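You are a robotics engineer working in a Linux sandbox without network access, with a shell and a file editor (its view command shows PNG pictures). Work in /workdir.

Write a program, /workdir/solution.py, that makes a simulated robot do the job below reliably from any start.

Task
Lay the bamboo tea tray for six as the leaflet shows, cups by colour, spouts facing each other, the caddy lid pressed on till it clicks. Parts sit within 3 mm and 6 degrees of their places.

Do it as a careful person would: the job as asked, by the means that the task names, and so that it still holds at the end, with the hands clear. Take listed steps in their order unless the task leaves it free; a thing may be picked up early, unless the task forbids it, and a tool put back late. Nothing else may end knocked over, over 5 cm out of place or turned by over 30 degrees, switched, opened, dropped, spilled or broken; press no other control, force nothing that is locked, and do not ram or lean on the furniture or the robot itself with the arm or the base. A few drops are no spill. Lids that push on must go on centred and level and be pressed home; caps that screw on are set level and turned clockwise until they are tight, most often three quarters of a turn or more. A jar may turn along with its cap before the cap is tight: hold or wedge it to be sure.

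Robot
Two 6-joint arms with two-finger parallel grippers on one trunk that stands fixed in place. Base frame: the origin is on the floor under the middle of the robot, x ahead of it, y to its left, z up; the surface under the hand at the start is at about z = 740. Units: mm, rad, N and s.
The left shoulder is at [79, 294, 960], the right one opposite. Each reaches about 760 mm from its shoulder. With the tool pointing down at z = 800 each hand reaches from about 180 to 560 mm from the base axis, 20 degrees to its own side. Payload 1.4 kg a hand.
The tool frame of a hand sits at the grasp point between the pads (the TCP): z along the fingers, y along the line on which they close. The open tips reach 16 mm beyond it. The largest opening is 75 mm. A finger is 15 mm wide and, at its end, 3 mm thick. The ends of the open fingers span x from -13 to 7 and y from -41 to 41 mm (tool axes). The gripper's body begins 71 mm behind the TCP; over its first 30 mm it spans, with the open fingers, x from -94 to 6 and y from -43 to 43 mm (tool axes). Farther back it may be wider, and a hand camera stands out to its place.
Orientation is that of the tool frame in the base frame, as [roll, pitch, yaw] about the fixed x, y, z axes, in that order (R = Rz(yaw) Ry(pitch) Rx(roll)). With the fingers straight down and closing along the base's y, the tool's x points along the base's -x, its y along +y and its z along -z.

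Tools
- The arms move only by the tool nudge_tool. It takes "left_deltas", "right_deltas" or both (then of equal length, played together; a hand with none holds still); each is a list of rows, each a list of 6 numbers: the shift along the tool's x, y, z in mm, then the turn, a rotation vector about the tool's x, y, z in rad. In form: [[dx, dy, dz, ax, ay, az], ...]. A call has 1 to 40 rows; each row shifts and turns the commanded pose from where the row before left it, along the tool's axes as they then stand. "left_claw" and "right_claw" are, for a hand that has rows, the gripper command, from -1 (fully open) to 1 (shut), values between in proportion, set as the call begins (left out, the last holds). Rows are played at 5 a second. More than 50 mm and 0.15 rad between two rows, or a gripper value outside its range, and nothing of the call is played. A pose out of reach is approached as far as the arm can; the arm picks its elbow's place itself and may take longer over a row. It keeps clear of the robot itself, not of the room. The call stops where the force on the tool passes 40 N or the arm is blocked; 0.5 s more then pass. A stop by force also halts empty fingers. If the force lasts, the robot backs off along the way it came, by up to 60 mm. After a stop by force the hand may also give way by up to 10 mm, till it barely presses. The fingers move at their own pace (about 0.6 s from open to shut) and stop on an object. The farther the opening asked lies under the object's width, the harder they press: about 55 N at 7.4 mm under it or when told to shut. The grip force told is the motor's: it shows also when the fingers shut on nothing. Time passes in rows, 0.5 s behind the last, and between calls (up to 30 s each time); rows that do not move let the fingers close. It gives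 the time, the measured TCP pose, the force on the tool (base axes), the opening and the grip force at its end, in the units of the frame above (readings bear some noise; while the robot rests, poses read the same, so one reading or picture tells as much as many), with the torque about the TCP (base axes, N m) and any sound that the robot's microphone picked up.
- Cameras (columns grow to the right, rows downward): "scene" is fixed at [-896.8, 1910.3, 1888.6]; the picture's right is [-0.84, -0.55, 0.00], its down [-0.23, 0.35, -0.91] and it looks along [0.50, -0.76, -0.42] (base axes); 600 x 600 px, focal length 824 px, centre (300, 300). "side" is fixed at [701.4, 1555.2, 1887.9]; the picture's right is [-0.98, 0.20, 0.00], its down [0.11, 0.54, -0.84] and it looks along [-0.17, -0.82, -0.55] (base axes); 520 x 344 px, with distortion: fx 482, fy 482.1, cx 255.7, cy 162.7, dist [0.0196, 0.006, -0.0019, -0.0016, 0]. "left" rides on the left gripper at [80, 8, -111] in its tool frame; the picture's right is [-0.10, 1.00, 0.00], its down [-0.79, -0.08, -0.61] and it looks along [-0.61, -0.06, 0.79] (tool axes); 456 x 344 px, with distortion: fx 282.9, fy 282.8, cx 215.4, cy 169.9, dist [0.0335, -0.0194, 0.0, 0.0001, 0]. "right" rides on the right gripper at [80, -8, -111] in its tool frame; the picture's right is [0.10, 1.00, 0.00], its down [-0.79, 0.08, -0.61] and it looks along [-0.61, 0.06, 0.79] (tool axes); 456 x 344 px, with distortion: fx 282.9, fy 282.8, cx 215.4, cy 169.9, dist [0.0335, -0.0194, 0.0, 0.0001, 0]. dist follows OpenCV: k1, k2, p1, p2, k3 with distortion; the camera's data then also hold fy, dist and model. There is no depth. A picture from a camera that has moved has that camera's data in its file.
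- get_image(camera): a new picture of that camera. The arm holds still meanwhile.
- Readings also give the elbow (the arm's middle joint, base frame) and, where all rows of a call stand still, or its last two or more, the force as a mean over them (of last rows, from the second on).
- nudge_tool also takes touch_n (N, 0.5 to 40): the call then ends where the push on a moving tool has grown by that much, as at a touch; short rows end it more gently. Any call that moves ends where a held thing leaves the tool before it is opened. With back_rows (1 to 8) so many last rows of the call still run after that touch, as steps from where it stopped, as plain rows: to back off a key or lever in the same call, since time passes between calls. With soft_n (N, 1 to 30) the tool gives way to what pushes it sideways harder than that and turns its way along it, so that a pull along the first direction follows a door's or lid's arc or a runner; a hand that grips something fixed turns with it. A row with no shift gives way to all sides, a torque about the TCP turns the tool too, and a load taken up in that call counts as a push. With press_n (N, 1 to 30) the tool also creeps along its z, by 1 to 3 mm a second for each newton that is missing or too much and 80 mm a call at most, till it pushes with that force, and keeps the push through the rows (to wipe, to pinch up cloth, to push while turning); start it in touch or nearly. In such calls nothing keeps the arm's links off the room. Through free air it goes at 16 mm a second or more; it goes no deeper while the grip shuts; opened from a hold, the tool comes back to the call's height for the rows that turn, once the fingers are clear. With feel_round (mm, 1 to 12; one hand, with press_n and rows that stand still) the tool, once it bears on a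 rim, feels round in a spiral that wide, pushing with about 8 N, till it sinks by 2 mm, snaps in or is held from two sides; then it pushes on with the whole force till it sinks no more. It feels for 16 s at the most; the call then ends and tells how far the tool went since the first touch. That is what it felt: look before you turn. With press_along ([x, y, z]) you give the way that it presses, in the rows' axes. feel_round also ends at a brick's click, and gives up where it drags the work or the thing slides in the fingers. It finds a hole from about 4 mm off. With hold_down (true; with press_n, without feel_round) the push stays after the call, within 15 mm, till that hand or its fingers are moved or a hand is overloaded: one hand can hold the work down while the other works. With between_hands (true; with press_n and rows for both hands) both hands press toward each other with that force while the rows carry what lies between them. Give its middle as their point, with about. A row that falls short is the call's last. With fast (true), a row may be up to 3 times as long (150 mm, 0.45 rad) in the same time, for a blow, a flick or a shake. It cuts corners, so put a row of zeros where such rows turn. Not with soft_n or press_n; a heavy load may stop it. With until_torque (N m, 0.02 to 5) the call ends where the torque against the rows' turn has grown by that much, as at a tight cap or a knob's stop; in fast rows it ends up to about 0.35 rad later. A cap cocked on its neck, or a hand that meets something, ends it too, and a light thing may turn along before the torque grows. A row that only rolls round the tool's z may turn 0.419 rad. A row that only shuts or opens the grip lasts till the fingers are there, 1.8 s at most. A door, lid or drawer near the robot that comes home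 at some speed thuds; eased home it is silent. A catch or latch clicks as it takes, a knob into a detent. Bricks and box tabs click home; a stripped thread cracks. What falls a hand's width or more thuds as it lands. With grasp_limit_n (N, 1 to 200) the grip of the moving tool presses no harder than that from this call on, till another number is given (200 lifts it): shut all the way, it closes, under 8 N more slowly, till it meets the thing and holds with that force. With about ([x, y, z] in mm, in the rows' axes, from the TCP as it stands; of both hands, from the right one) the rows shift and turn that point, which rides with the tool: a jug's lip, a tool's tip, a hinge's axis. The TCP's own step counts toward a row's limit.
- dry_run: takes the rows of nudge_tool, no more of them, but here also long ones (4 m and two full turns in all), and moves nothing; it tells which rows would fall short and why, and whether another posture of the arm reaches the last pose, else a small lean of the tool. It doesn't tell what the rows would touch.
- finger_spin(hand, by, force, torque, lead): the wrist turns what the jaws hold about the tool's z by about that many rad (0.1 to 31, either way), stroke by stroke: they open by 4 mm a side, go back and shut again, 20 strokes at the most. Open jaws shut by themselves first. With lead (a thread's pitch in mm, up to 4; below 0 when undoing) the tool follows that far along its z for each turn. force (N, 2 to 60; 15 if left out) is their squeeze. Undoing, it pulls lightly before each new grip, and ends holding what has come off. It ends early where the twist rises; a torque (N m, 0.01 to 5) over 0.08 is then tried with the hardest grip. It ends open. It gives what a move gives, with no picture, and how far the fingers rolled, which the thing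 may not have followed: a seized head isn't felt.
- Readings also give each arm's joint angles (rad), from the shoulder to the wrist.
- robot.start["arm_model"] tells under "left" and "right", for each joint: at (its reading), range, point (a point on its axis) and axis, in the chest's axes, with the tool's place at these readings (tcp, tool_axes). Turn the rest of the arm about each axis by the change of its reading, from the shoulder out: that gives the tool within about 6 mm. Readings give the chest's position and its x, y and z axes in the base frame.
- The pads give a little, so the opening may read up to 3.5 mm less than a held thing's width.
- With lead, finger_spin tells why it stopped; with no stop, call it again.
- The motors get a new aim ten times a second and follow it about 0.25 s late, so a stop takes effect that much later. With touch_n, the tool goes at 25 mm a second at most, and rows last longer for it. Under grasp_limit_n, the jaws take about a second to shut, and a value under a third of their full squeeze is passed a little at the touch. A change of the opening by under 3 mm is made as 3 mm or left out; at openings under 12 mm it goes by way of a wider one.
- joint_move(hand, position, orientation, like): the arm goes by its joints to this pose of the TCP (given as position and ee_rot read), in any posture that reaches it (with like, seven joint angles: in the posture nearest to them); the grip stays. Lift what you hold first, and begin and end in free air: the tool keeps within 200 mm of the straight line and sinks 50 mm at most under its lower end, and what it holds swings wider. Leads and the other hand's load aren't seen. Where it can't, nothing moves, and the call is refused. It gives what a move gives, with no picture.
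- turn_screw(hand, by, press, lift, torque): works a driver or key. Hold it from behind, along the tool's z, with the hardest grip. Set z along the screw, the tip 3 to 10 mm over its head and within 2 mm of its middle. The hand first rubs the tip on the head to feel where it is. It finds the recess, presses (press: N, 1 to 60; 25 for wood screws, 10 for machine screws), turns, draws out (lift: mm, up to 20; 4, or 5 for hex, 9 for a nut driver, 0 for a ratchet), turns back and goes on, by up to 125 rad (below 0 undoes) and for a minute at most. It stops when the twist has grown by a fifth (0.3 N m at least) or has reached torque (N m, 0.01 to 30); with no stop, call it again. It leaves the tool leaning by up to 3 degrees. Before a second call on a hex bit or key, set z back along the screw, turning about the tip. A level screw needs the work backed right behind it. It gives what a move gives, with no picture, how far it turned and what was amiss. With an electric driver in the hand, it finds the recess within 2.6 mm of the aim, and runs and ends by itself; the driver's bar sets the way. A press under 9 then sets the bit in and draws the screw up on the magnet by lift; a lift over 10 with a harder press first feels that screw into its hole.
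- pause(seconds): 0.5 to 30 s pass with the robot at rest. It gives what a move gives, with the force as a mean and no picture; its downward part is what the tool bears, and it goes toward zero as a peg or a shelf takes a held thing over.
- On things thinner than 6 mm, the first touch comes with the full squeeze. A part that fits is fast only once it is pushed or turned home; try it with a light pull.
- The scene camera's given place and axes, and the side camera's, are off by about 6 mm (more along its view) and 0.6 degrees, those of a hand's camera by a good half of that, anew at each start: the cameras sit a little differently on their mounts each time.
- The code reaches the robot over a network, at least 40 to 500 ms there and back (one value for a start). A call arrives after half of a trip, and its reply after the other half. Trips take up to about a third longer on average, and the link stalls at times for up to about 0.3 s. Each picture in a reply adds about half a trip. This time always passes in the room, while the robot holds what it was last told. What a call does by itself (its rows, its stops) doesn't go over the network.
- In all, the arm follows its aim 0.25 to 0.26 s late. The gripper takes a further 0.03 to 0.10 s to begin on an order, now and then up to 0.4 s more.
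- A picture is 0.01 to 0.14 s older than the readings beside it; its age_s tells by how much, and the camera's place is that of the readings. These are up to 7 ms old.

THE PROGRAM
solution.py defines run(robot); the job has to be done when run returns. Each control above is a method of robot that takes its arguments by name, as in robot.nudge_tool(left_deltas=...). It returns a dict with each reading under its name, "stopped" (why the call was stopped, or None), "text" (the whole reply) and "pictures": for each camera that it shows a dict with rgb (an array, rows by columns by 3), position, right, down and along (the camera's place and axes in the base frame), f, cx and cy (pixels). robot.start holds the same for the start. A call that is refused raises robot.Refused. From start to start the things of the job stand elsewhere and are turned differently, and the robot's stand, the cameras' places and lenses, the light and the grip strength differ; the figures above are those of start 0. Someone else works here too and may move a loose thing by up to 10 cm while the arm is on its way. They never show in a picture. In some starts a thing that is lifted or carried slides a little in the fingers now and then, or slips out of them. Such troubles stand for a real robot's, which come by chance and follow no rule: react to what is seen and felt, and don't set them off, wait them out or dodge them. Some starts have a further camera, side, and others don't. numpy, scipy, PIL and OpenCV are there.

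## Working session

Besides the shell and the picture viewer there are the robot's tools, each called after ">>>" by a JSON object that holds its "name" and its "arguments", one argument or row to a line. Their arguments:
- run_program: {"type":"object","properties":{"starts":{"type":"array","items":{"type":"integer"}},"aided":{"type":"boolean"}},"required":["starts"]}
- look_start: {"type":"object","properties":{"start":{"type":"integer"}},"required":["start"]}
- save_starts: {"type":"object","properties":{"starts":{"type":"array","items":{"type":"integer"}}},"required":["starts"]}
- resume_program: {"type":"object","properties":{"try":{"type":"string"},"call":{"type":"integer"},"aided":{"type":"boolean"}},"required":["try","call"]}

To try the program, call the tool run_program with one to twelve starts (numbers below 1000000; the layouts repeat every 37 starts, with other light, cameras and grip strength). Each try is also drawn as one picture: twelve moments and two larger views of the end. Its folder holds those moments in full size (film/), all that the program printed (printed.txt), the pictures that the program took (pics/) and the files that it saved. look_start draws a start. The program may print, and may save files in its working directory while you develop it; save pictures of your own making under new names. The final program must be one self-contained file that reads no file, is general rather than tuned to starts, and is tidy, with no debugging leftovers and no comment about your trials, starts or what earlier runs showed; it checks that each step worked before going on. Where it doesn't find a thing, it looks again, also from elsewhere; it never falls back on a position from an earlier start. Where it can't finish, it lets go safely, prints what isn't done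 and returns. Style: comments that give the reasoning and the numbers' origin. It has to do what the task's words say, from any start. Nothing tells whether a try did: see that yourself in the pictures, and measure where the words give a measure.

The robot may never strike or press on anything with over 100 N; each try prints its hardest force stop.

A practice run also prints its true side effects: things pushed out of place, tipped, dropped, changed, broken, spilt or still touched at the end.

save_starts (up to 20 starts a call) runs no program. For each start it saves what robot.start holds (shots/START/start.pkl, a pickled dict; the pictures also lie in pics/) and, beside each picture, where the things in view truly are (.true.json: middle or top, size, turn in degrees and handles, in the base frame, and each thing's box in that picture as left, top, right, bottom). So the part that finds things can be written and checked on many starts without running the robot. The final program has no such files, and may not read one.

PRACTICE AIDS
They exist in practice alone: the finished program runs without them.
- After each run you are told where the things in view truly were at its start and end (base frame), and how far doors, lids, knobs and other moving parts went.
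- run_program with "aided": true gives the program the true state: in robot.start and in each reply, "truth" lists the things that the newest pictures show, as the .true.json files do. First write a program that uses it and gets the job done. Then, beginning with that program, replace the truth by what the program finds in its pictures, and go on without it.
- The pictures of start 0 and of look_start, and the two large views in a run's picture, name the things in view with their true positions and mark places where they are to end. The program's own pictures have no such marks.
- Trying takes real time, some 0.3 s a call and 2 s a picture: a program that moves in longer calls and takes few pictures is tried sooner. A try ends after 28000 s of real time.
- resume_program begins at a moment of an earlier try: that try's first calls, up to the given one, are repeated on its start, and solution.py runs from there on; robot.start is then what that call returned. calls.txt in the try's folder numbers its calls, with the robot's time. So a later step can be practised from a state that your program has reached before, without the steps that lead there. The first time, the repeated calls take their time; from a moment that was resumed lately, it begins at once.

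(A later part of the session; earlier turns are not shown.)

```bash
cd /workdir; ls; wc -l src/*.py; cat build.sh; cat src/10_geometry.py src/20_arm.py
```

```text
__pycache__
a18.py
base.py
build.sh
bundle.py
c0.pkl
c1.py
c2.py
c3.py
c4.py
c5.py
c6.py
cal.pkl
d1.pkl
d2.pkl
d3.pkl
d4.pkl
d5.pkl
d6.pkl
d7.pkl
devdrv.py
dv.py
e1.py
e2.py
e3.py
e4.py
e5.py
e6.py
e7.py
e8.py
e9.py
ev.py
ex16.py
ex18.py
f1.py
f10.py
f2.py
f3.py
f4.py
f5.py
f6.py
f7.py
f8.py
f9.py
found.pkl
found0.pkl
found1.pkl
h2.py
h2_0.pkl
h2_1.pkl
h3.py
hs.py
kin.py
lf.py
lib.py
mksnap.py
mont.py
o0.txt
o1.txt
old_35.py
ortho.py
p1.py
p2.py
pics
rep.py
runs
seg.sh
shapes.pkl
shapes0.py
shots
sm.sh
smoke.py
snap.py
solution.py
src
src_ctx3
src_ctx4
src_ctx5
src_ctx6
src_ctx8
start0
t1.py
t2.py
t3.py
t4.py
t5.py
tr.py
u1.py
u10.py
u11.py
u12.py
u13.py
u14.py
u2.py
u3.py
u4.py
u5.py
u6.py
u7.py
u8.py
u9.py
v
w1.py
w10.py
w11.py
w12.py
w13.py
w14.py
w15.py
w16.py
w17.py
w2.py
w3.py
w4.py
w5.py
w6.py
w7.py
w8.py
w9.py
x0.pkl
x1.py
x2.py
x3.py
x4.py
x5.py
x6.py
x7.py
x8.py
x9.py
y1.py
y2.py
y3.py
y4.py
z1.py
z2.py
z3.py
z4.py
z5.py
z6.py
z7.py
   118 src/10_geometry.py
   270 src/20_arm.py
   230 src/30_shapes.py
    66 src/35_parts.py
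   246 src/40_seeing.py
   114 src/50_calibrating.py
   258 src/55_finding.py
   132 src/60_room.py
   225 src/65_planning.py
   275 src/70_watching.py
   260 src/80_handling.py
   194 src/90_job.py
  2388 total
#!/bin/bash
# build.sh [extra.py]: development build; build.sh final: the plain program
cd /workdir
if [ "$1" = final ]; then cat src/*.py > solution.py; else cat src/*.py devdrv.py $1 > solution.py; fi
python3 -m py_compile solution.py && wc -l solution.py
import contextlib
import functools
import itertools
import math
from collections import namedtuple

import cv2
import numpy as np

# ---------------------------------------------------------------------------
# Geometry. Poses are 4x4 matrices in the base frame; units are mm and rad.
# ---------------------------------------------------------------------------

TABLE = 740.0
UP = np.array([0.0, 0.0, 1.0])


def rot(vector):
    return cv2.Rodrigues(np.asarray(vector, float))[0]


def turn_of(matrix):
    """Rotation vector of a rotation matrix (exact for small turns too)."""
    sine = 0.5 * np.array([matrix[2, 1] - matrix[1, 2], matrix[0, 2] - matrix[2, 0],
                           matrix[1, 0] - matrix[0, 1]])
    size = np.linalg.norm(sine)
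    angle = math.atan2(size, 0.5 * (np.trace(matrix) - 1))
    if angle > 3.0:
        return cv2.Rodrigues(np.ascontiguousarray(matrix))[0].ravel()
    return sine * (angle / size if size > 1e-12 else 1.0)


def rpy(roll, pitch, yaw):
    return rot([0, 0, yaw]) @ rot([0, pitch, 0]) @ rot([roll, 0, 0])


def pose(place=(0, 0, 0), axes=None):
    result = np.eye(4)
    result[:3, 3] = place
    if axes is not None:
        result[:3, :3] = axes
    return result


def upright(place, yaw=0.0):
    return pose(place, rot([0, 0, yaw]))


def inverse(a):
    return pose(-a[:3, 3] @ a[:3, :3], a[:3, :3].T)


def apply(a, points):
    return np.asarray(points, float) @ a[:3, :3].T + a[:3, 3]


def shifted(a, shift):
    return pose(a[:3, 3] + shift, a[:3, :3])


def about(point, turn):
    """A turn about a point."""
    return pose(point, rot(turn)) @ pose(-np.asarray(point))


def blend(a, b, share):
    turn = turn_of(a[:3, :3].T @ b[:3, :3])
    return pose(a[:3, 3] + share * (b[:3, 3] - a[:3, 3]), a[:3, :3] @ rot(share * turn))


def yaw_of(a):
    return math.atan2(a[1, 0], a[0, 0])


def lean_of(a):
    return math.acos(max(-1.0, min(1.0, a[2, 2])))


def wrap(angle):
    return (angle + math.pi) % (2 * math.pi) - math.pi


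def flat_distance(a, b):
    return math.hypot(a[0, 3] - b[0, 3], a[1, 3] - b[1, 3])


def tool_pose(place, heading, tilt):
    """Fingers down, the camera looking along `heading`, tips tilted forward by `tilt`."""
    return pose(place, rpy(0, -tilt, heading) @ np.diag([-1.0, 1.0, -1.0]))


def heading_of(tool):
    return math.atan2(-tool[0, 1], tool[1, 1])


def tilt_of(tool):
    heading = heading_of(tool)
    return math.atan2(tool[0, 2] * math.cos(heading) + tool[1, 2] * math.sin(heading), -tool[2, 2])


def circle(count):
    angles = np.arange(count) * 2 * math.pi / count
    return np.stack([np.cos(angles), np.sin(angles), 0 * angles], 1)


class Unknown:
    """A vector that is estimated from pictures, with its prior mean and spread."""

    def __init__(self, spread):
        self.spread = np.array(spread, float)
        self.value = np.zeros(len(spread))
        self.mean = np.zeros(len(spread))


class Trouble(Exception):
    """A step did not go as planned; the caller looks again and retries."""


# ---------------------------------------------------------------------------
# The arms. Joint vectors are (azimuth, shoulder, elbow, pitch, side, roll).
# ---------------------------------------------------------------------------

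# Link lengths, from robot.start["arm_model"].
SHOULDER_OUT, UPPER_ARM, FOREARM, WRIST_LINK, FOREARM_KINK = 20.0, 264.0, 252.2, 74.0, 0.24
WRIST_IN_TOOL = np.array([-44.0, 0.0, -166.3])
# The joints' ranges, less a margin for their zero errors and for friction.
JOINT_LOW = np.array([-2.0, -1.0, 0.58, -1.40, -1.30, -1.90])
JOINT_HIGH = np.array([2.0, 1.9, 2.90, 1.44, 1.30, 1.90])
# The azimuth has this much play to either side of its reading (seen in pictures).
BACKLASH = 0.0028
# How far a joint's command leads before friction lets it move, measured with
# slow steps to and fro. The shoulder's share grows with the load on it.
FRICTION = np.array([0.0040 + BACKLASH, 0.0155, 0.0080, 0.0065, 0.0065, 0.0065])
TURNING = 0.001  # a joint's lead changes sides while its goal turns back by twice this
# After this long a way in one direction a joint trails its command evenly; it then ends within 0.6 mm.
RUN_UP = np.array([0.009, 0.015, 0.009, 0.008, 0, 0])
# N mm for a radian between command and joint, from the force read while pressing on something firm.
STIFFNESS = np.array([80, 80, 80, 10, 10, 10]) * 1000.0
# What the readings leave out, as means and spreads over calibrations of both arms:
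# six zero errors, the sag of shoulder, elbow and wrist, the base's shift and lean.
ERROR_MEAN = np.array([0, 0.008, -0.003, 0.016, 0.004, 0, 0.004, 0.035, 0.011, -0.008, -2.2, 0, -2.6, 0, -0.0145])
ERROR_SPREAD = [0.003, 0.007, 0.003, 0.035, 0.025, 0.045, 0.004, 0.018, 0.003, 0.003, 1, 1.5, 1.5, 0.003, 0.006]
PLATFORM = np.array([172.0, 470.0, 840.0])  # front, half width and top of the plate that bears the arms
OPENING = 75.0
ORIGIN = np.zeros(3)


class Arm:
    """One arm: its kinematics, their calibration, and moves that allow for friction."""

    def __init__(self, robot, name):
        self.robot, self.name = robot, name
        self.sign = 1 if name == "left" else -1
        self.base = np.array([60.0, 300.0 * self.sign, 960.0])
        # The camera's place in the tool frame, as the robot reports it.
        self.told_mount = pose([80.4, 7.9 * self.sign, -110.75 - 0.85 * self.sign],
                               rpy(-0.6587, 0, math.pi / 2 + 0.0976 * self.sign))
        self.mount_error = Unknown([3.0, 2.5, 3.5, 0.004, 0.004, 0.004])
        self.joint_error = Unknown(ERROR_SPREAD)
        self.local_error = np.zeros(9)  # what the latest picture added to these: six joint errors and a shift
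        self.park = tool_pose([270, 370 * self.sign, 960], 0, 0.1)  # out of the other arm's way, clear of the wall
        self.holds = None
        self.table_colour = None  # as this hand's camera renders it
        self.clicked = False  # a catch was heard during one of its moves
        self.take_reading(robot.start, None)
        self.start_afresh()

    def forward(self, q):
        azimuth, shoulder, elbow, pitch, side, roll = q
        upper = math.pi / 2 - shoulder
        fore = upper - elbow + FOREARM_KINK
        tilt = math.pi - shoulder - elbow - pitch
        out = (SHOULDER_OUT + UPPER_ARM * math.cos(upper) + FOREARM * math.cos(fore)
               + WRIST_LINK * math.sin(tilt))
        up = UPPER_ARM * math.sin(upper) + FOREARM * math.sin(fore) - WRIST_LINK * math.cos(tilt)
        axes = (rot([0, 0, azimuth]) @ rot([0, -tilt, 0]) @ rot([side, 0, 0])
                @ rot([0, 0, -roll])) * [-1, 1, -1]
        wrist = self.base + [out * math.cos(azimuth), out * math.sin(azimuth), up]
        return pose(wrist - axes @ WRIST_IN_TOOL, axes)

    def joints(self, tool):
        """Inverse kinematics; beyond the reach the elbow comes out straight."""
        x, y, z = tool[:3, 3] + tool[:3, :3] @ WRIST_IN_TOOL - self.base
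        azimuth = math.atan2(y, x)
        cos, sin = math.cos(azimuth), math.sin(azimuth)
        (bx, by, bz), (fx, fy, fz) = tool[:3, 0], tool[:3, 2]
        side = math.asin(max(-1.0, min(1.0, fy * cos - fx * sin)))
        tilt = math.atan2(fx * cos + fy * sin, -fz)
        out = math.hypot(x, y) - WRIST_LINK * math.sin(tilt) - SHOULDER_OUT
        up = z + WRIST_LINK * math.cos(tilt)
        bend = math.acos(max(-1.0, min(1.0, (out * out + up * up - UPPER_ARM ** 2 - FOREARM ** 2)
                                       / (2 * UPPER_ARM * FOREARM))))
        shoulder = math.pi / 2 - math.atan2(up, out) - math.atan2(
            FOREARM * math.sin(bend), UPPER_ARM + FOREARM * math.cos(bend))
        elbow = bend + FOREARM_KINK
        ahead = -(bx * cos + by * sin) * math.cos(tilt) - bz * math.sin(tilt)
        roll = math.atan2((by * cos - bx * sin) / max(math.cos(side), 1e-6), ahead)
        return np.array([azimuth, shoulder, elbow, math.pi - tilt - shoulder - elbow, side, roll])

    def reaches(self, tool, margin=0.0):
        q = self.joints(inverse(self.footing()) @ tool)
        return bool(np.all(q > JOINT_LOW + margin) and np.all(q < JOINT_HIGH - margin))

    def error_at(self, q):
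        """True joint angles minus read ones: zero errors, and sag in step with the weight's lever."""
        error = ERROR_MEAN + self.joint_error.value
        fore = math.sin(q[1] + q[2] - FOREARM_KINK)
        hand = math.sin(q[1] + q[2] + q[3])
        loads = [math.sin(q[1]) + 0.6 * fore + 0.2 * hand - 1.0, fore + 0.3 * hand - 1.0,
                 hand - 0.3, math.sin(q[4])]
        return error[:6] + np.concatenate([[-0.3 * error[4]], error[6:10] * loads, [0]])

    def footing(self):
        """The error of the arm's base. The wrist's zero errors hardly move the tips of
        a hand in its usual posture: each comes with a shift that makes up for it."""
        error = ERROR_MEAN + self.joint_error.value
        lean = rot([error[13], error[14], 0])
        shift = error[10:13] + [229 * error[3], -43 * error[4] - 25 * error[5], 0]
        return pose(self.base + shift - lean @ self.base, lean)

    def mount(self):
        error = self.mount_error.value
        return pose(self.told_mount[:3, 3] + error[:3], rot(error[3:]) @ self.told_mount[:3, :3])

    def tool_at(self, q, local_error=None):
        error = self.local_error if local_error is None else local_error
        return shifted(self.footing() @ self.forward(q + self.error_at(q) + error[:6]), error[6:])

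    def tool(self):
        """Where the tool truly is, as far as is known."""
        return self.tool_at(self.q)

    def reading_for(self, tool):
        true = self.joints(inverse(self.footing()) @ shifted(tool, -self.local_error[6:])) - self.local_error[:6]
        return true - self.error_at(true - self.error_at(true))

    def take_reading(self, reply, came_from):
        """Note a reply; within its play the azimuth stays toward where it `came_from`."""
        self.q = self.joints(pose(reply[self.name + "_position"], rpy(*reply[self.name + "_ee_rot"])))
        if came_from is not None:
            self.q[0] += np.clip(came_from - self.q[0], -BACKLASH, BACKLASH)
        self.width = reply[self.name + "_width"]
        self.force = np.array(reply[self.name + "_wrist_force"])

    def start_afresh(self):
        """The robot's commanded pose can't be read; at the start and after a stop it lies near the arm."""
        self.goal = self.trail = self.q  # the readings that the command is to bring about, and a little behind them
        self.command = self.forward(self.q)

    def lead(self, goal):
        """How far each joint's command has to lead this goal, toward the side to which it last turned."""
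        self.trail = np.clip(self.trail, goal - TURNING, goal + TURNING)
        load = [1, 0.6 + 0.7 * math.sin(max(goal[1], 0.0)), 1, 1, 1, 1]
        return FRICTION * load * (goal - self.trail) / TURNING

    def play(self, commands, **options):
        """Send commanded joint vectors as rows; False if the robot stopped early."""
        rows, azimuth = [], self.q[0]
        for command in commands:
            # Drawn along on a longer leash than the true one, this ends on the side the joint came from.
            azimuth = np.clip(azimuth, command[0] - 0.012, command[0] + 0.012)
            start, goal = self.command, self.forward(command)
            step = inverse(start) @ goal
            parts = 1 + int(max(np.linalg.norm(step[:3, 3]) / 49, np.linalg.norm(turn_of(step[:3, :3])) / 0.147))
            for between in [blend(start, goal, (i + 1) / parts) for i in range(parts - 1)] + [goal]:
                step, self.command = inverse(self.command) @ between, between
                rows.append([*step[:3, 3].tolist(), *turn_of(step[:3, :3]).tolist()])
        return all(self.send(rows[first:first + 40], azimuth, **options) for first in range(0, len(rows), 40))

    def send(self, rows, came_from, claw=None, **options):
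        if claw is not None:
            options[self.name + "_claw"] = claw
        try:
            reply = self.robot.nudge_tool(**{self.name + "_deltas": rows}, **options)
        except self.robot.Refused:
            self.start_afresh()
            return False
        self.take_reading(reply, came_from)
        self.clicked |= "snap" in reply["text"] or "click" in reply["text"]
        completed = not reply["stopped"] and "out of reach" not in reply["text"]
        if not completed:
            self.start_afresh()
        return completed

    def follow(self, goals, **options):
        """Move through these joint readings, one row each; False if the robot stopped early."""
        self.goal = goals[-1]
        return self.play([goal + self.lead(goal) for goal in goals], **options)

    def learn(self, point, hopped=False):
        """After a free move, put what the arm has missed its goal by down to the command.

        Up to 2.5 mm of a miss is the scatter of joints that stick and slip. A hop
        repeats a third of that the next time, and three quarters across the arm."""
        reached, meant = self.forward(self.q), self.forward(self.goal)
        miss, turn = apply(reached, point) - apply(meant, point), turn_of(meant[:3, :3].T @ reached[:3, :3])
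        if not hopped and np.linalg.norm(turn) > 0.015:  # less is within the wrist's friction
            self.command = self.command @ about(point, 0.7 * turn)
        shares = np.maximum(1 - 2.5 / max(np.linalg.norm(miss), 2.5), hopped * np.array([0.35, 0.75, 0.35]))
        axes = rot(self.q[0] * UP)
        self.command = shifted(self.command, axes @ (shares * (miss @ axes)))

    def steer(self, goals, **options):
        """Follow these goals through free air."""
        completed = self.follow(goals, **options)
        if completed:
            self.learn(self.foot())
        return completed

    def foot(self):
        """The middle of the held part's underside in the tool frame, or else the TCP."""
        return self.holds.pose(np.eye(4))[:3, 3] if self.holds else ORIGIN

    def aim(self):
        """Where the tool is meant to be."""
        return self.tool_at(self.goal)

    def line(self, start, goal, pace):
        """Joint readings for a straight move, at most `pace` mm a row and easing off at the end."""
        turn = np.linalg.norm(turn_of(start[:3, :3].T @ goal[:3, :3]))
        length = max(np.linalg.norm(goal[:3, 3] - start[:3, 3]), 320 * turn)
        return [self.reading_for(blend(start, goal, share)) for share in paced(length, pace)]

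    def glide(self, goal, pace=40.0, **options):
        return self.steer(self.line(self.aim(), goal, pace), **options)

    def bringing(self, point, place):
        """The readings that bring a point of the tool frame to a place, with side and roll left as they are.

        Joints that rest add no scatter of their own, so this is the way to make fine moves."""
        ways = np.array([[1, 0, 0, 0, 0, 0], [0, 1, 0, -1, 0, 0], [0, 0, 1, -1, 0, 0]])
        q = self.goal
        for _ in range(4):
            here, *moved = [apply(self.tool_at(q + 1e-4 * way), point) for way in (0, *ways)]
            step = np.linalg.solve((moved - here).T / 1e-4, place - here)
            q = np.clip(q + step @ ways, JOINT_LOW - 0.1, JOINT_HIGH + 0.05)
        if np.linalg.norm(apply(self.tool_at(q), point) - place) > 1:
            raise Trouble("a place is out of the " + self.name + " arm's reach")
        return q

    def hop(self, point, place):
        """Bring a point of the tool frame down to a place from about 10 mm above it.

        Joints that would hardly turn on that way stick where they happen to be. Taken back by
        a run-up first, they come in from the same side each time and follow small corrections."""
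        goal = self.bringing(point, place)
        way = goal - self.bringing(point, place + 10 * UP)
        start = goal - np.where(way > 0.001, 1, -1) * np.maximum(np.abs(way), RUN_UP)
        distance = np.linalg.norm(apply(self.tool_at(start), point) - apply(self.aim(), point))
        goals = [self.goal + share * (start - self.goal) for share in paced(distance, 14) + [1]]
        self.trail = np.concatenate([self.trail[:4], goal[4:]])  # side and roll rest best without a lead
        completed = self.follow(goals + [start + share * (goal - start) for share in (0.25, 0.5, 0.7, 0.85, 0.95, 1)])
        if completed:
            self.learn(point, hopped=True)
        return completed

    def step(self, point, rise):
        """Move a point of the tool frame straight up or down by a few mm, where it may be in touch."""
        goal = self.bringing(point, apply(self.aim(), point) + rise * UP)
        return self.follow([self.goal + share * (goal - self.goal) for share in paced(abs(rise), 1.5 + abs(rise) / 5)])

    def push(self, point, force):
        """Press straight down with a point of the tool frame that already touches.

        Each joint's command leads by its share of the load over its stiffness. A command
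        that only went down would push sideways too, as the wrist is far the softest."""
        heights = np.array([apply(self.forward(self.goal + 1e-4 * way), point)[2] for way in (0, *np.eye(6))])
        command = self.goal - force * (heights[1:] - heights[0]) / 1e-4 / STIFFNESS
        return self.play([command, command])

    def grip(self, width, **options):
        """Set the fingers' opening with the arm's command at rest."""
        self.send([[0.0] * 6], self.q[0], claw_for(width), **options)


def paced(length, pace):
    """Shares of a way at the end of each row; a short last row lets the soft joints come to rest without overshoot."""
    rows = 1 + int(length / pace)
    shares = [(row + 1) / rows for row in range(rows)]
    if length / rows > 8:
        shares.insert(-1, 1 - 0.2 / rows)
    return shares


def claw_for(width):
    return float(np.clip(1 - 2 * width / OPENING, -1, 1))
```

```bash
cd /workdir; cat src/60_room.py src/65_planning.py
```

```text
# ---------------------------------------------------------------------------
# The room: what stands where, and how far a hand keeps from it.
# ---------------------------------------------------------------------------

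# Spheres (x, y, z, radius) in the tool frame round the gripper's body and the wrist, with some mm to spare.
HAND_BALLS = np.array([(x, y, -86, 19) for x in (-80, -56, -32, -8) for y in (-29, 0, 29)]
                      + [(-44, 0, -135, 56), (-82, 0, -160, 48), (-44, 0, -185, 50), (35, 0, -111, 14)], float)
CAMERA_RADIUS = 23.0


class Room:
    FAR = 830.0  # no hand reaches a thing beyond this x
    WALL = 18.0  # the wall stands this far beyond the table's right end
    ORGANISER = 60.0  # height of the box at the left
    LEAFLET = 212.0  # half its width; it leans back by 45 degrees
    TRUNK = 30.0  # the robot's own front, above its platform
    ARM_BASES = np.array([(60, 300, 1015, 72), (60, -300, 1015, 72)], float)
    OTHER_ARM = 290.0  # the parked arm keeps beyond this distance from the middle

    def __init__(self, tray):
        self.tray = tray
        holder = Thing("holder", HOLDER, pose([*Tray.HOLDER, Tray.DECK]), (0.01,) * 6, tray=tray)
        self.things = [tray, holder]

    def measure(self, pictures):
        """Find the table's edges, the organiser and the leaflet by their colours."""
        pitch = 4.0
        xs, ys = np.arange(100, 960, pitch, np.float32), np.arange(-760, 700, pitch, np.float32)

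        def shares(colour):
            tinted, weight = tint_map(pictures, colour, xs, ys, TABLE)
            return np.float32((tinted + 0.0005) / (weight + 0.001))

        grey, wood, bamboo = shares("grey") - 0.5, shares("table"), shares("bamboo")
        middle, beside = (xs > 280) & (xs < 640), ys > self.tray.pose()[1, 3] + 220
        self.right = ys[np.cumsum(grey[middle].sum(0)[ys < -350]).argmax()] + pitch / 2
        self.near = xs[np.cumsum(grey[:, abs(ys) < 350].sum(1)[xs < 400]).argmax()] + pitch / 2
        self.left = ys[beside][np.cumsum((wood - bamboo)[middle].sum(0)[beside]).argmax()]
        # The leaflet's foot is a white strip with bare table before and beside it.
        grey[(xs < self.near + 40)[:, None] | (ys < self.right + 8)] = -0.5
        grid = np.stack(np.meshgrid(np.arange(-24, 25), np.arange(-64, 65), [0], indexing="ij"), -1)[:, :, 0] * pitch
        trials = []
        for yaw in np.arange(-0.36, 0.37, 0.03):
            x, y, _ = np.abs(grid @ rot([0, 0, yaw]) - [10, 0, 0]).T
            strip = (x < 10) & (y < self.LEAFLET)
            template = np.float32(2 * strip) - ((x < 22) & (y < self.LEAFLET + 30) & ((grid @ rot([0, 0, yaw])).T[0] < 20))
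            _, score, _, (column, row) = cv2.minMaxLoc(cv2.matchTemplate(grey, template.T, cv2.TM_CCORR))
            trials.append((score, upright([xs[row + 24], ys[column + 64], TABLE], yaw)))
        self.leaflet = max(trials, key=lambda trial: trial[0])[1]

    def standing(self):
        return [thing for thing in self.things[1:] if not thing.hand]

    def named(self, name):
        return [thing for thing in self.things if thing.name == name]

    def area(self):
        return self.near - 40, self.FAR, self.right - 40, self.left + 40

    def floor_under(self, point):
        return TABLE + Tray.DECK * (self.beside_tray(point) < 0)

    def top_under(self, point, radius=0.0):
        columns = self.columns()
        under = np.hypot(*(columns[:, :2] - point[:2]).T) < columns[:, 3] + radius
        return columns[under, 2].max(initial=self.floor_under(point))

    def beside_tray(self, points):
        """How far these points are outside the tray's outline; below zero within it."""
        return (np.abs(apply(inverse(self.tray.pose()), points)[..., :2]) - Tray.HALF).max(-1)

    def inland(self, point):
        """How far a point is from the table's edges, the organiser and the leaflet; below zero beyond them."""
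        (x, y, _), (behind, across, _) = point, apply(inverse(self.leaflet), point)
        return min(x - self.near, self.FAR - x, y - self.right, self.left - y, max(-behind, abs(across) - self.LEAFLET))

    def bears(self, place, margin=0.0):
        """Whether there is table under this pose, or the tray's deck if it is at that height, with a margin."""
        point = place[:3, 3]
        if point[2] > TABLE + Tray.FLOOR / 2:
            return self.beside_tray(point) < -margin
        return min(self.inland(point), self.beside_tray(point)) > margin

    def holds_up(self, thing):
        """Whether a thing could rest in its pose: over the table, and touching it or something else."""
        there = thing.pose()
        return (self.inland(apply(there, thing.shape.middle)) > -5
                and self.gaps(thing.shape.balls(there), self.columns(but=[thing])).min() < 5)

    def settle(self, thing, there, spread):
        """Note where a thing stands; over the tray it goes along with that."""
        thing.move(there, spread, tray=self.tray if self.beside_tray(apply(there, thing.shape.middle)) < 0 else None)

    def columns(self, but=(), berth=0.0):
        """Upright cylinders (x, y, top, radius) round all that stands about, wider by `berth` for loose things."""
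        return np.vstack([self.ARM_BASES] + [thing.shape.columns(thing.pose()) + [0, 0, 0, 0 if thing.tray else berth]
                                             for thing in self.standing() if thing not in but])

    def gaps(self, balls, columns, low=0):
        """Each sphere's distance from all else; the first `low` ones may come right down to the table or the deck."""
        x, y, z, radius = balls.T
        under = z - radius - TABLE
        columns = columns[np.hypot(*(columns[:, :2] - balls[0, :2]).T) < 260]
        apart = np.hypot(x[:, None] - columns[:, 0], y[:, None] - columns[:, 1]) - radius[:, None] - columns[:, 3]
        things = np.maximum(apart, under[:, None] + TABLE - columns[:, 2]).min(1, initial=np.inf)
        beside_tray = self.beside_tray(balls[:, :3]) - radius
        over_deck = beside_tray + 2 * radius < -Tray.RIM_WIDTH
        may_sink = (np.arange(len(balls)) < low) & (under > np.where(over_deck, Tray.DECK, 0) - 1)
        tray = np.where(may_sink & over_deck, np.inf, np.maximum(beside_tray, under - Tray.RIM))
        behind, across, _ = apply(inverse(self.leaflet), balls[:, :3]).T
        leaflet = np.maximum((z - TABLE - behind) / math.sqrt(2), np.abs(across) - self.LEAFLET) - radius
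        robot = np.minimum((np.abs(balls[:, :3]) - PLATFORM).max(1), x - self.TRUNK) - radius
        return np.min([things, tray, leaflet, robot, np.where(may_sink, np.inf, under),
                       y - radius - self.right + self.WALL,
                       np.maximum(self.left - y - radius, under - self.ORGANISER)], axis=0)

    def clearance(self, arm, tool, width, columns, low=False, held=None):
        """How far the hand, with what it holds, keeps from all else; if `low`, the fingers may be at the table."""
        fingers = finger_balls(round(width))
        balls = np.vstack([fingers, HAND_BALLS, [*arm.told_mount[:3, 3], CAMERA_RADIUS]])
        balls[:, :3] = apply(tool, balls[:, :3])
        if held:
            balls = np.vstack([balls, held.shape.balls(held.pose(tool))])
        gaps = self.gaps(balls, columns, len(fingers) if low else 0)
        return np.minimum(gaps, arm.sign * balls[:, 1] - balls[:, 3] + self.OTHER_ARM).min()


@functools.lru_cache
def finger_balls(width):
    return Fingers(width).balls()


# ---------------------------------------------------------------------------
# Planning: which arm holds a part how, so that it can both take it and set it down.
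# ---------------------------------------------------------------------------

# The jaws stay level, so the tilt at which a standing part is taken is the one at which it is set down.
TILTS = np.array([-0.3, -0.15, 0, 0.1, 0.2, 0.3, 0.4, 0.5, 0.6, 0.7, 0.78, 0.86, 0.94, 1.02, 1.1, 1.2])
HEADINGS = np.arange(48) * 2 * math.pi / 48  # counted from the part's own x
PLAY = 7.0  # room between each open finger and the part
HOVER = 45.0  # least height above a grasp from which the part is looked at
APPROACH = 15.0  # height above a seat's mouth at which a part is set straight
SAFE_LEVEL = TABLE + 125  # for the TCP: the tips are above the brush, and so above anything moved unseen
AWKWARD = 4.0  # above this cost, setting the part down on the way is considered
DEAD_END = 100.0  # the cost of a spot from which no way leads on
FALLEN = 0.3  # a part that leans more is taken across its axis and stood up

# `grasp` is the tool's pose for taking the part and `heading` its heading for setting it down:
# in its seat, or else on `spot`, where it may be let go leaning ahead by `lean`.
Move = namedtuple("Move", "cost arm grasp heading spot lean", defaults=(None, None, None, None, 0.0))


def cheapest(moves):
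    return min(moves, key=lambda move: move.cost, default=Move(np.inf))


def opening_for(kind):
    return min(OPENING, kind.width + 2 * PLAY)


def hover_for(kind):
    return max(HOVER, kind.shape.height - kind.tips + 15)


def grasp_pose(kind, there, heading, tilt):
    """The tool's pose for holding a part that stands `there`, with its axis through the middle of the pads."""
    ahead = np.interp(tilt, [-0.3, 0, 0.35], [-4, 1, 7])
    height = 16.6 * math.cos(tilt) + 5 * abs(math.sin(tilt)) - 5  # over the pads' middle, 5 above the fingertips
    middle = apply(there, UP * (kind.tips + 5)) + UP * height
    return tool_pose(middle - [ahead * math.cos(heading), ahead * math.sin(heading), 0], heading, tilt)


def grip_on(part):
    """The tool's pose in the frame of the part that it holds."""
    return inverse(part.pose(np.eye(4)))


def holding(part, there, heading, lean=0.0):
    """The tool's pose that has the held part standing `there`, or tipped ahead by `lean` and resting on that level."""
    grip = grip_on(part)
    tool = upright(there[:3, 3], heading - heading_of(grip)) @ grip
    if lean:
        tool = about(apply(there, part.shape.middle), lean * tool[:3, 1]) @ tool
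        tool = shifted(tool, (there[2, 3] - part.shape.lowest(part.pose(tool))) * UP)
    return tool


def obstacles(room, part, there, with_tubes=True):
    """What the hand has to keep clear of when it holds the part in this pose."""
    columns = room.columns(but=[part])
    # What the part sits in lies right under the fingertips by design.
    columns = columns[np.hypot(*(columns[:, :2] - there[:2, 3]).T) > 8]
    own = part.shape.columns(there)
    return np.vstack([columns, own[own[:, 3] < 7]]) if with_tubes and part.shape.tubes else columns


def sight_past_platform(eye, point):
    """By how much the line of sight to a point passes before the platform's edge."""
    return point[0] + (eye[0] - point[0]) * max(PLATFORM[2] - point[2], 0) / (eye[2] - point[2]) - PLATFORM[0]


def tool_cost(room, arm, tool, kind, columns, depth=0.0):
    """How awkward it is to hold a part from this pose, `depth` down in a seat; infinite if it can't be done."""
    q = arm.joints(inverse(arm.footing()) @ tool)
    spare = min((q - JOINT_LOW).min(), (JOINT_HIGH - q).min())
    if spare < 0.02 or not arm.reaches(shifted(tool, max(hover_for(kind), depth + APPROACH) * UP)):
        return np.inf
    gap = room.clearance(arm, tool, opening_for(kind), columns, low=True)
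    hidden = max(0, 20 - sight_past_platform(apply(tool, arm.told_mount[:3, 3]) + HOVER * UP, tool[:3, 3]))
    # A tilted camera sees the table badly; a nearly straight elbow and a turned wrist steer badly.
    return (3 * (tilt_of(tool) - 0.1) ** 2 + (hidden / 20) ** 2 + 0.25 * q[5] ** 2 + 0.5 * q[4] ** 2
            + 10 * max(0, 0.45 - spare) ** 2 + 12 / gap ** 1.5) if gap > 1 else np.inf


def grasp_costs(room, arm, part, there, depth=0.0, with_tubes=True):
    """The cost of holding the part `there`, for each tilt and heading."""
    kind, columns, headings = KINDS[part.name], obstacles(room, part, there, with_tubes), HEADINGS + yaw_of(there)
    costs = np.array([[tool_cost(room, arm, grasp_pose(kind, there, heading, tilt), kind, columns, depth)
                       for heading in headings] for tilt in TILTS])
    # The fingers meet a part that leans toward one of them at different heights.
    return costs + 30 * (there[1, 2] * np.cos(headings) - there[0, 2] * np.sin(headings)) ** 2


def held_costs(room, part, there, depth=0.0, lean=0.0):
    """The same for a part that stays in the fingers as it is now, so that only the heading is free."""
    columns = obstacles(room, part, there, with_tubes=False)
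    costs = [tool_cost(room, part.hand, holding(part, there, heading, lean), KINDS[part.name], columns, depth)
             for heading in HEADINGS + yaw_of(there)]
    return np.tile(costs, (len(TILTS), 1))


def best_move(arm, part, pick_costs, put_costs, there):
    """The cheapest pair of grasps for bringing the part `there`; one with a spout is held alike at both ends."""
    if part.shape.tubes:
        i, j = np.unravel_index((pick_costs + put_costs).argmin(), pick_costs.shape)
        k = j
    else:
        i = (pick_costs.min(1) + put_costs.min(1)).argmin()
        j, k = pick_costs[i].argmin(), put_costs[i].argmin()
    grasp = grasp_pose(KINDS[part.name], part.pose(), HEADINGS[j] + yaw_of(part.pose()), TILTS[i])
    return Move(pick_costs[i, j] + put_costs[i, k], arm, grasp, HEADINGS[k] + yaw_of(there))


def free_spots(room, part, on_deck):
    """Bare places on the table, and if asked on the tray's deck, spread out, the roomiest first."""
    tray, columns = room.tray.pose(), room.columns(but=[part])
    grid = [upright([x, y, TABLE]) for x in range(220, 700, 20) for y in range(-420, 421, 20)]
    # The flat stretches of the deck between the recesses.
    grid += [upright(apply(tray, [x, y, Tray.DECK])) for x in (-46, 46) for y in (-56, 26) if on_deck]
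    rooms = [((np.hypot(*(columns[:, :2] - spot[:2, 3]).T) - columns[:, 3]).min(), spot)
             for spot in grid if room.bears(spot, part.shape.radius + 15)]
    spots = []
    for free, spot in sorted(rooms, key=lambda entry: -entry[0]):
        if free > part.shape.extent + 8 and all(flat_distance(spot, other) > 70 for other in spots):
            spots.append(spot)
    return spots


def by_way_of_spot(room, part, spots, pick_costs, put_costs, lean):
    """The first leg of the cheapest way by a spot where the part is set down and taken anew, by either arm.

    The costs are given for each arm. If no way leads on to the seat, any spot that can be reached is named."""
    ways = []
    for spot in spots:
        costs = {arm: grasp_costs(room, arm, part, spot, with_tubes=False) for arm in {*put_costs, *pick_costs}}
        down = {part.hand: held_costs(room, part, spot, lean=lean)} if part.hand else costs
        for turn in range(0, len(HEADINGS), 2) if part.shape.tubes else [0]:
            there = spot @ upright(ORIGIN, HEADINGS[turn])
            first = cheapest(best_move(arm, part, cost, np.roll(down[arm], -turn, axis=1), there)
                             for arm, cost in pick_costs.items())
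            onward = cheapest(best_move(arm, part, np.roll(costs[arm], -turn, axis=1), cost, there)
                              for arm, cost in put_costs.items())
            ways.append(first._replace(cost=first.cost + min(onward.cost, DEAD_END) + 1, spot=there, lean=lean))
    return cheapest(ways)


def leans_for(shape):
    """The leans at which a part may be let go: up to half of that at which it would fall over, or on its side."""
    rocking = [0.13, 0.26] if shape.profile[1, 0] > 0.25 * shape.height else []
    lying = [1.45] if shape.height > 1.4 * shape.radius else []
    return [0.0] + [sign * lean for lean in rocking + lying for sign in (1, -1)]


def righting_move(room, arms, part, there):
    """A grasp across the axis of a part that has fallen over, from which the wrist can stand it up.

    Where there is none, one is named for laying it down in a better direction."""
    kind, columns, moves = KINDS[part.name], obstacles(room, part, there), []
    bearing, floor = math.atan2(there[1, 2], there[0, 2]), part.shape.lowest(there)
    # Tipped up about the jaws' line, this frame is that of the standing part.
    tipped = pose(there[:3, 3], rot([0, 0, bearing]) @ rot([0, lean_of(there), 0]))
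    for sense, tilt, lower in itertools.product((1, -1), np.arange(-0.8, 0.95, 0.075), {0, 15 * (kind.tips > 30)}):
        held_tilt = wrap(tilt + sense * lean_of(there))
        # Near the table, the gripper's body bounds the tilt one way and the camera the other.
        lean = next((lean for lean in leans_for(part.shape) if -0.72 < wrap(held_tilt - lean) < 0.9), None)
        if lean is not None:
            tool = tipped @ grasp_pose(kind, pose(-lower * UP), 0 if sense > 0 else math.pi, held_tilt)
            lift = max(0, floor + 1.5 + 16.6 * math.cos(tilt) + 5 * abs(math.sin(tilt)) - tool[2, 3])
            tool = shifted(tool, lift * UP)
            extra = 6 * abs(lean) + 3 * (wrap(held_tilt - lean) - 0.2) ** 2 + lower / 15 + lift / 3
            moves += [Move(tool_cost(room, arm, tool, kind, columns) + extra, arm, tool) for arm in arms]
    return cheapest(moves)


def laying_move(room, part, spots, lean):
    """Where to lay the held part on its side so that it can be stood up from there."""
    arm, moves = part.hand, []
    for spot in [spot for spot in spots if spot[2, 3] == TABLE][:8]:
        costs = held_costs(room, part, spot, lean=lean)[0]
        for k in [k for k in range(0, len(HEADINGS), 3) if costs[k] < np.inf]:
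            onward = righting_move(room, [arm], part, part.pose(holding(part, spot, HEADINGS[k], lean)))
            moves.append(Move(costs[k] + min(onward.cost, DEAD_END), arm, None, HEADINGS[k], spot, lean))
    return cheapest(moves)


def raised(arm, tool, level):
    """The pose straight above this one at the level, or as near to it as the arm reaches."""
    for rise in np.arange(level - tool[2, 3], 0, -10):
        if arm.reaches(shifted(tool, rise * UP)):
            return shifted(tool, rise * UP)
    return tool


def route(room, arm, goal, width):
    """Joint readings for a way up, across and down to the goal that keeps 20 mm from everything if it can.

    A part is carried no higher than need be, and stays at that level over the goal for a look."""
    start, held, ways = arm.aim(), arm.holds, []
    columns, levels = room.columns(), SAFE_LEVEL + np.array([0, 25, 50])
    if held:
        columns = room.columns(berth=30)
        levels = TABLE + np.array([45, 60, 75, 90, 110, 130, 160]) + start[2, 3] - held.shape.lowest(held.pose(start))
    for level in [0] * (flat_distance(start, goal) < 30) + list(levels):
        ends = raised(arm, start, level), raised(arm, goal, level)
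        first, last = (arm.reading_for(end) for end in ends)
        # An arch of the shoulder lifts the hand and draws it in, away from the wall and the leaflet.
        for arch in (0.0, 0.2, 0.4):
            def at(share):
                lift = arch * math.sin(math.pi * share) * np.array([0, -1, 0, 1, 0, 0])
                return np.clip(first + share * (last - first) + lift, JOINT_LOW - 0.1, JOINT_HIGH + 0.05)

            tools = [arm.tool_at(at(share)) for share in np.linspace(0, 1, 21)]
            gaps = np.array([room.clearance(arm, tool, width, columns, held=held) for tool in tools])
            length = sum(max(np.linalg.norm(b[:3, 3] - a[:3, 3]), 320 * np.linalg.norm(turn_of(a[:3, :3].T @ b[:3, :3])))
                         for a, b in zip(tools, tools[1:]))
            climb = 2 * max(tool[2, 3] for tool in tools) - start[2, 3] - goal[2, 3]
            ways.append(((np.maximum(20 - gaps, 0) ** 2).sum() + 0.05 * length + (0.25 if held else 0.05) * climb,
                         tools, ends, [at(share) for share in paced(length, 38)]))
    _, tools, ends, across = min(ways, key=lambda way: way[0])
    columns = room.columns()
    if min(room.clearance(arm, tool, width, columns, held=held) for tool in tools[1:]) < -5:
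        raise Trouble("there is no free way")
    up = arm.line(start, ends[0], 30) if ends[0] is not start else []
    down = arm.line(ends[1], goal, 30) if ends[1] is not goal and not held else []
    return up + across + down
```

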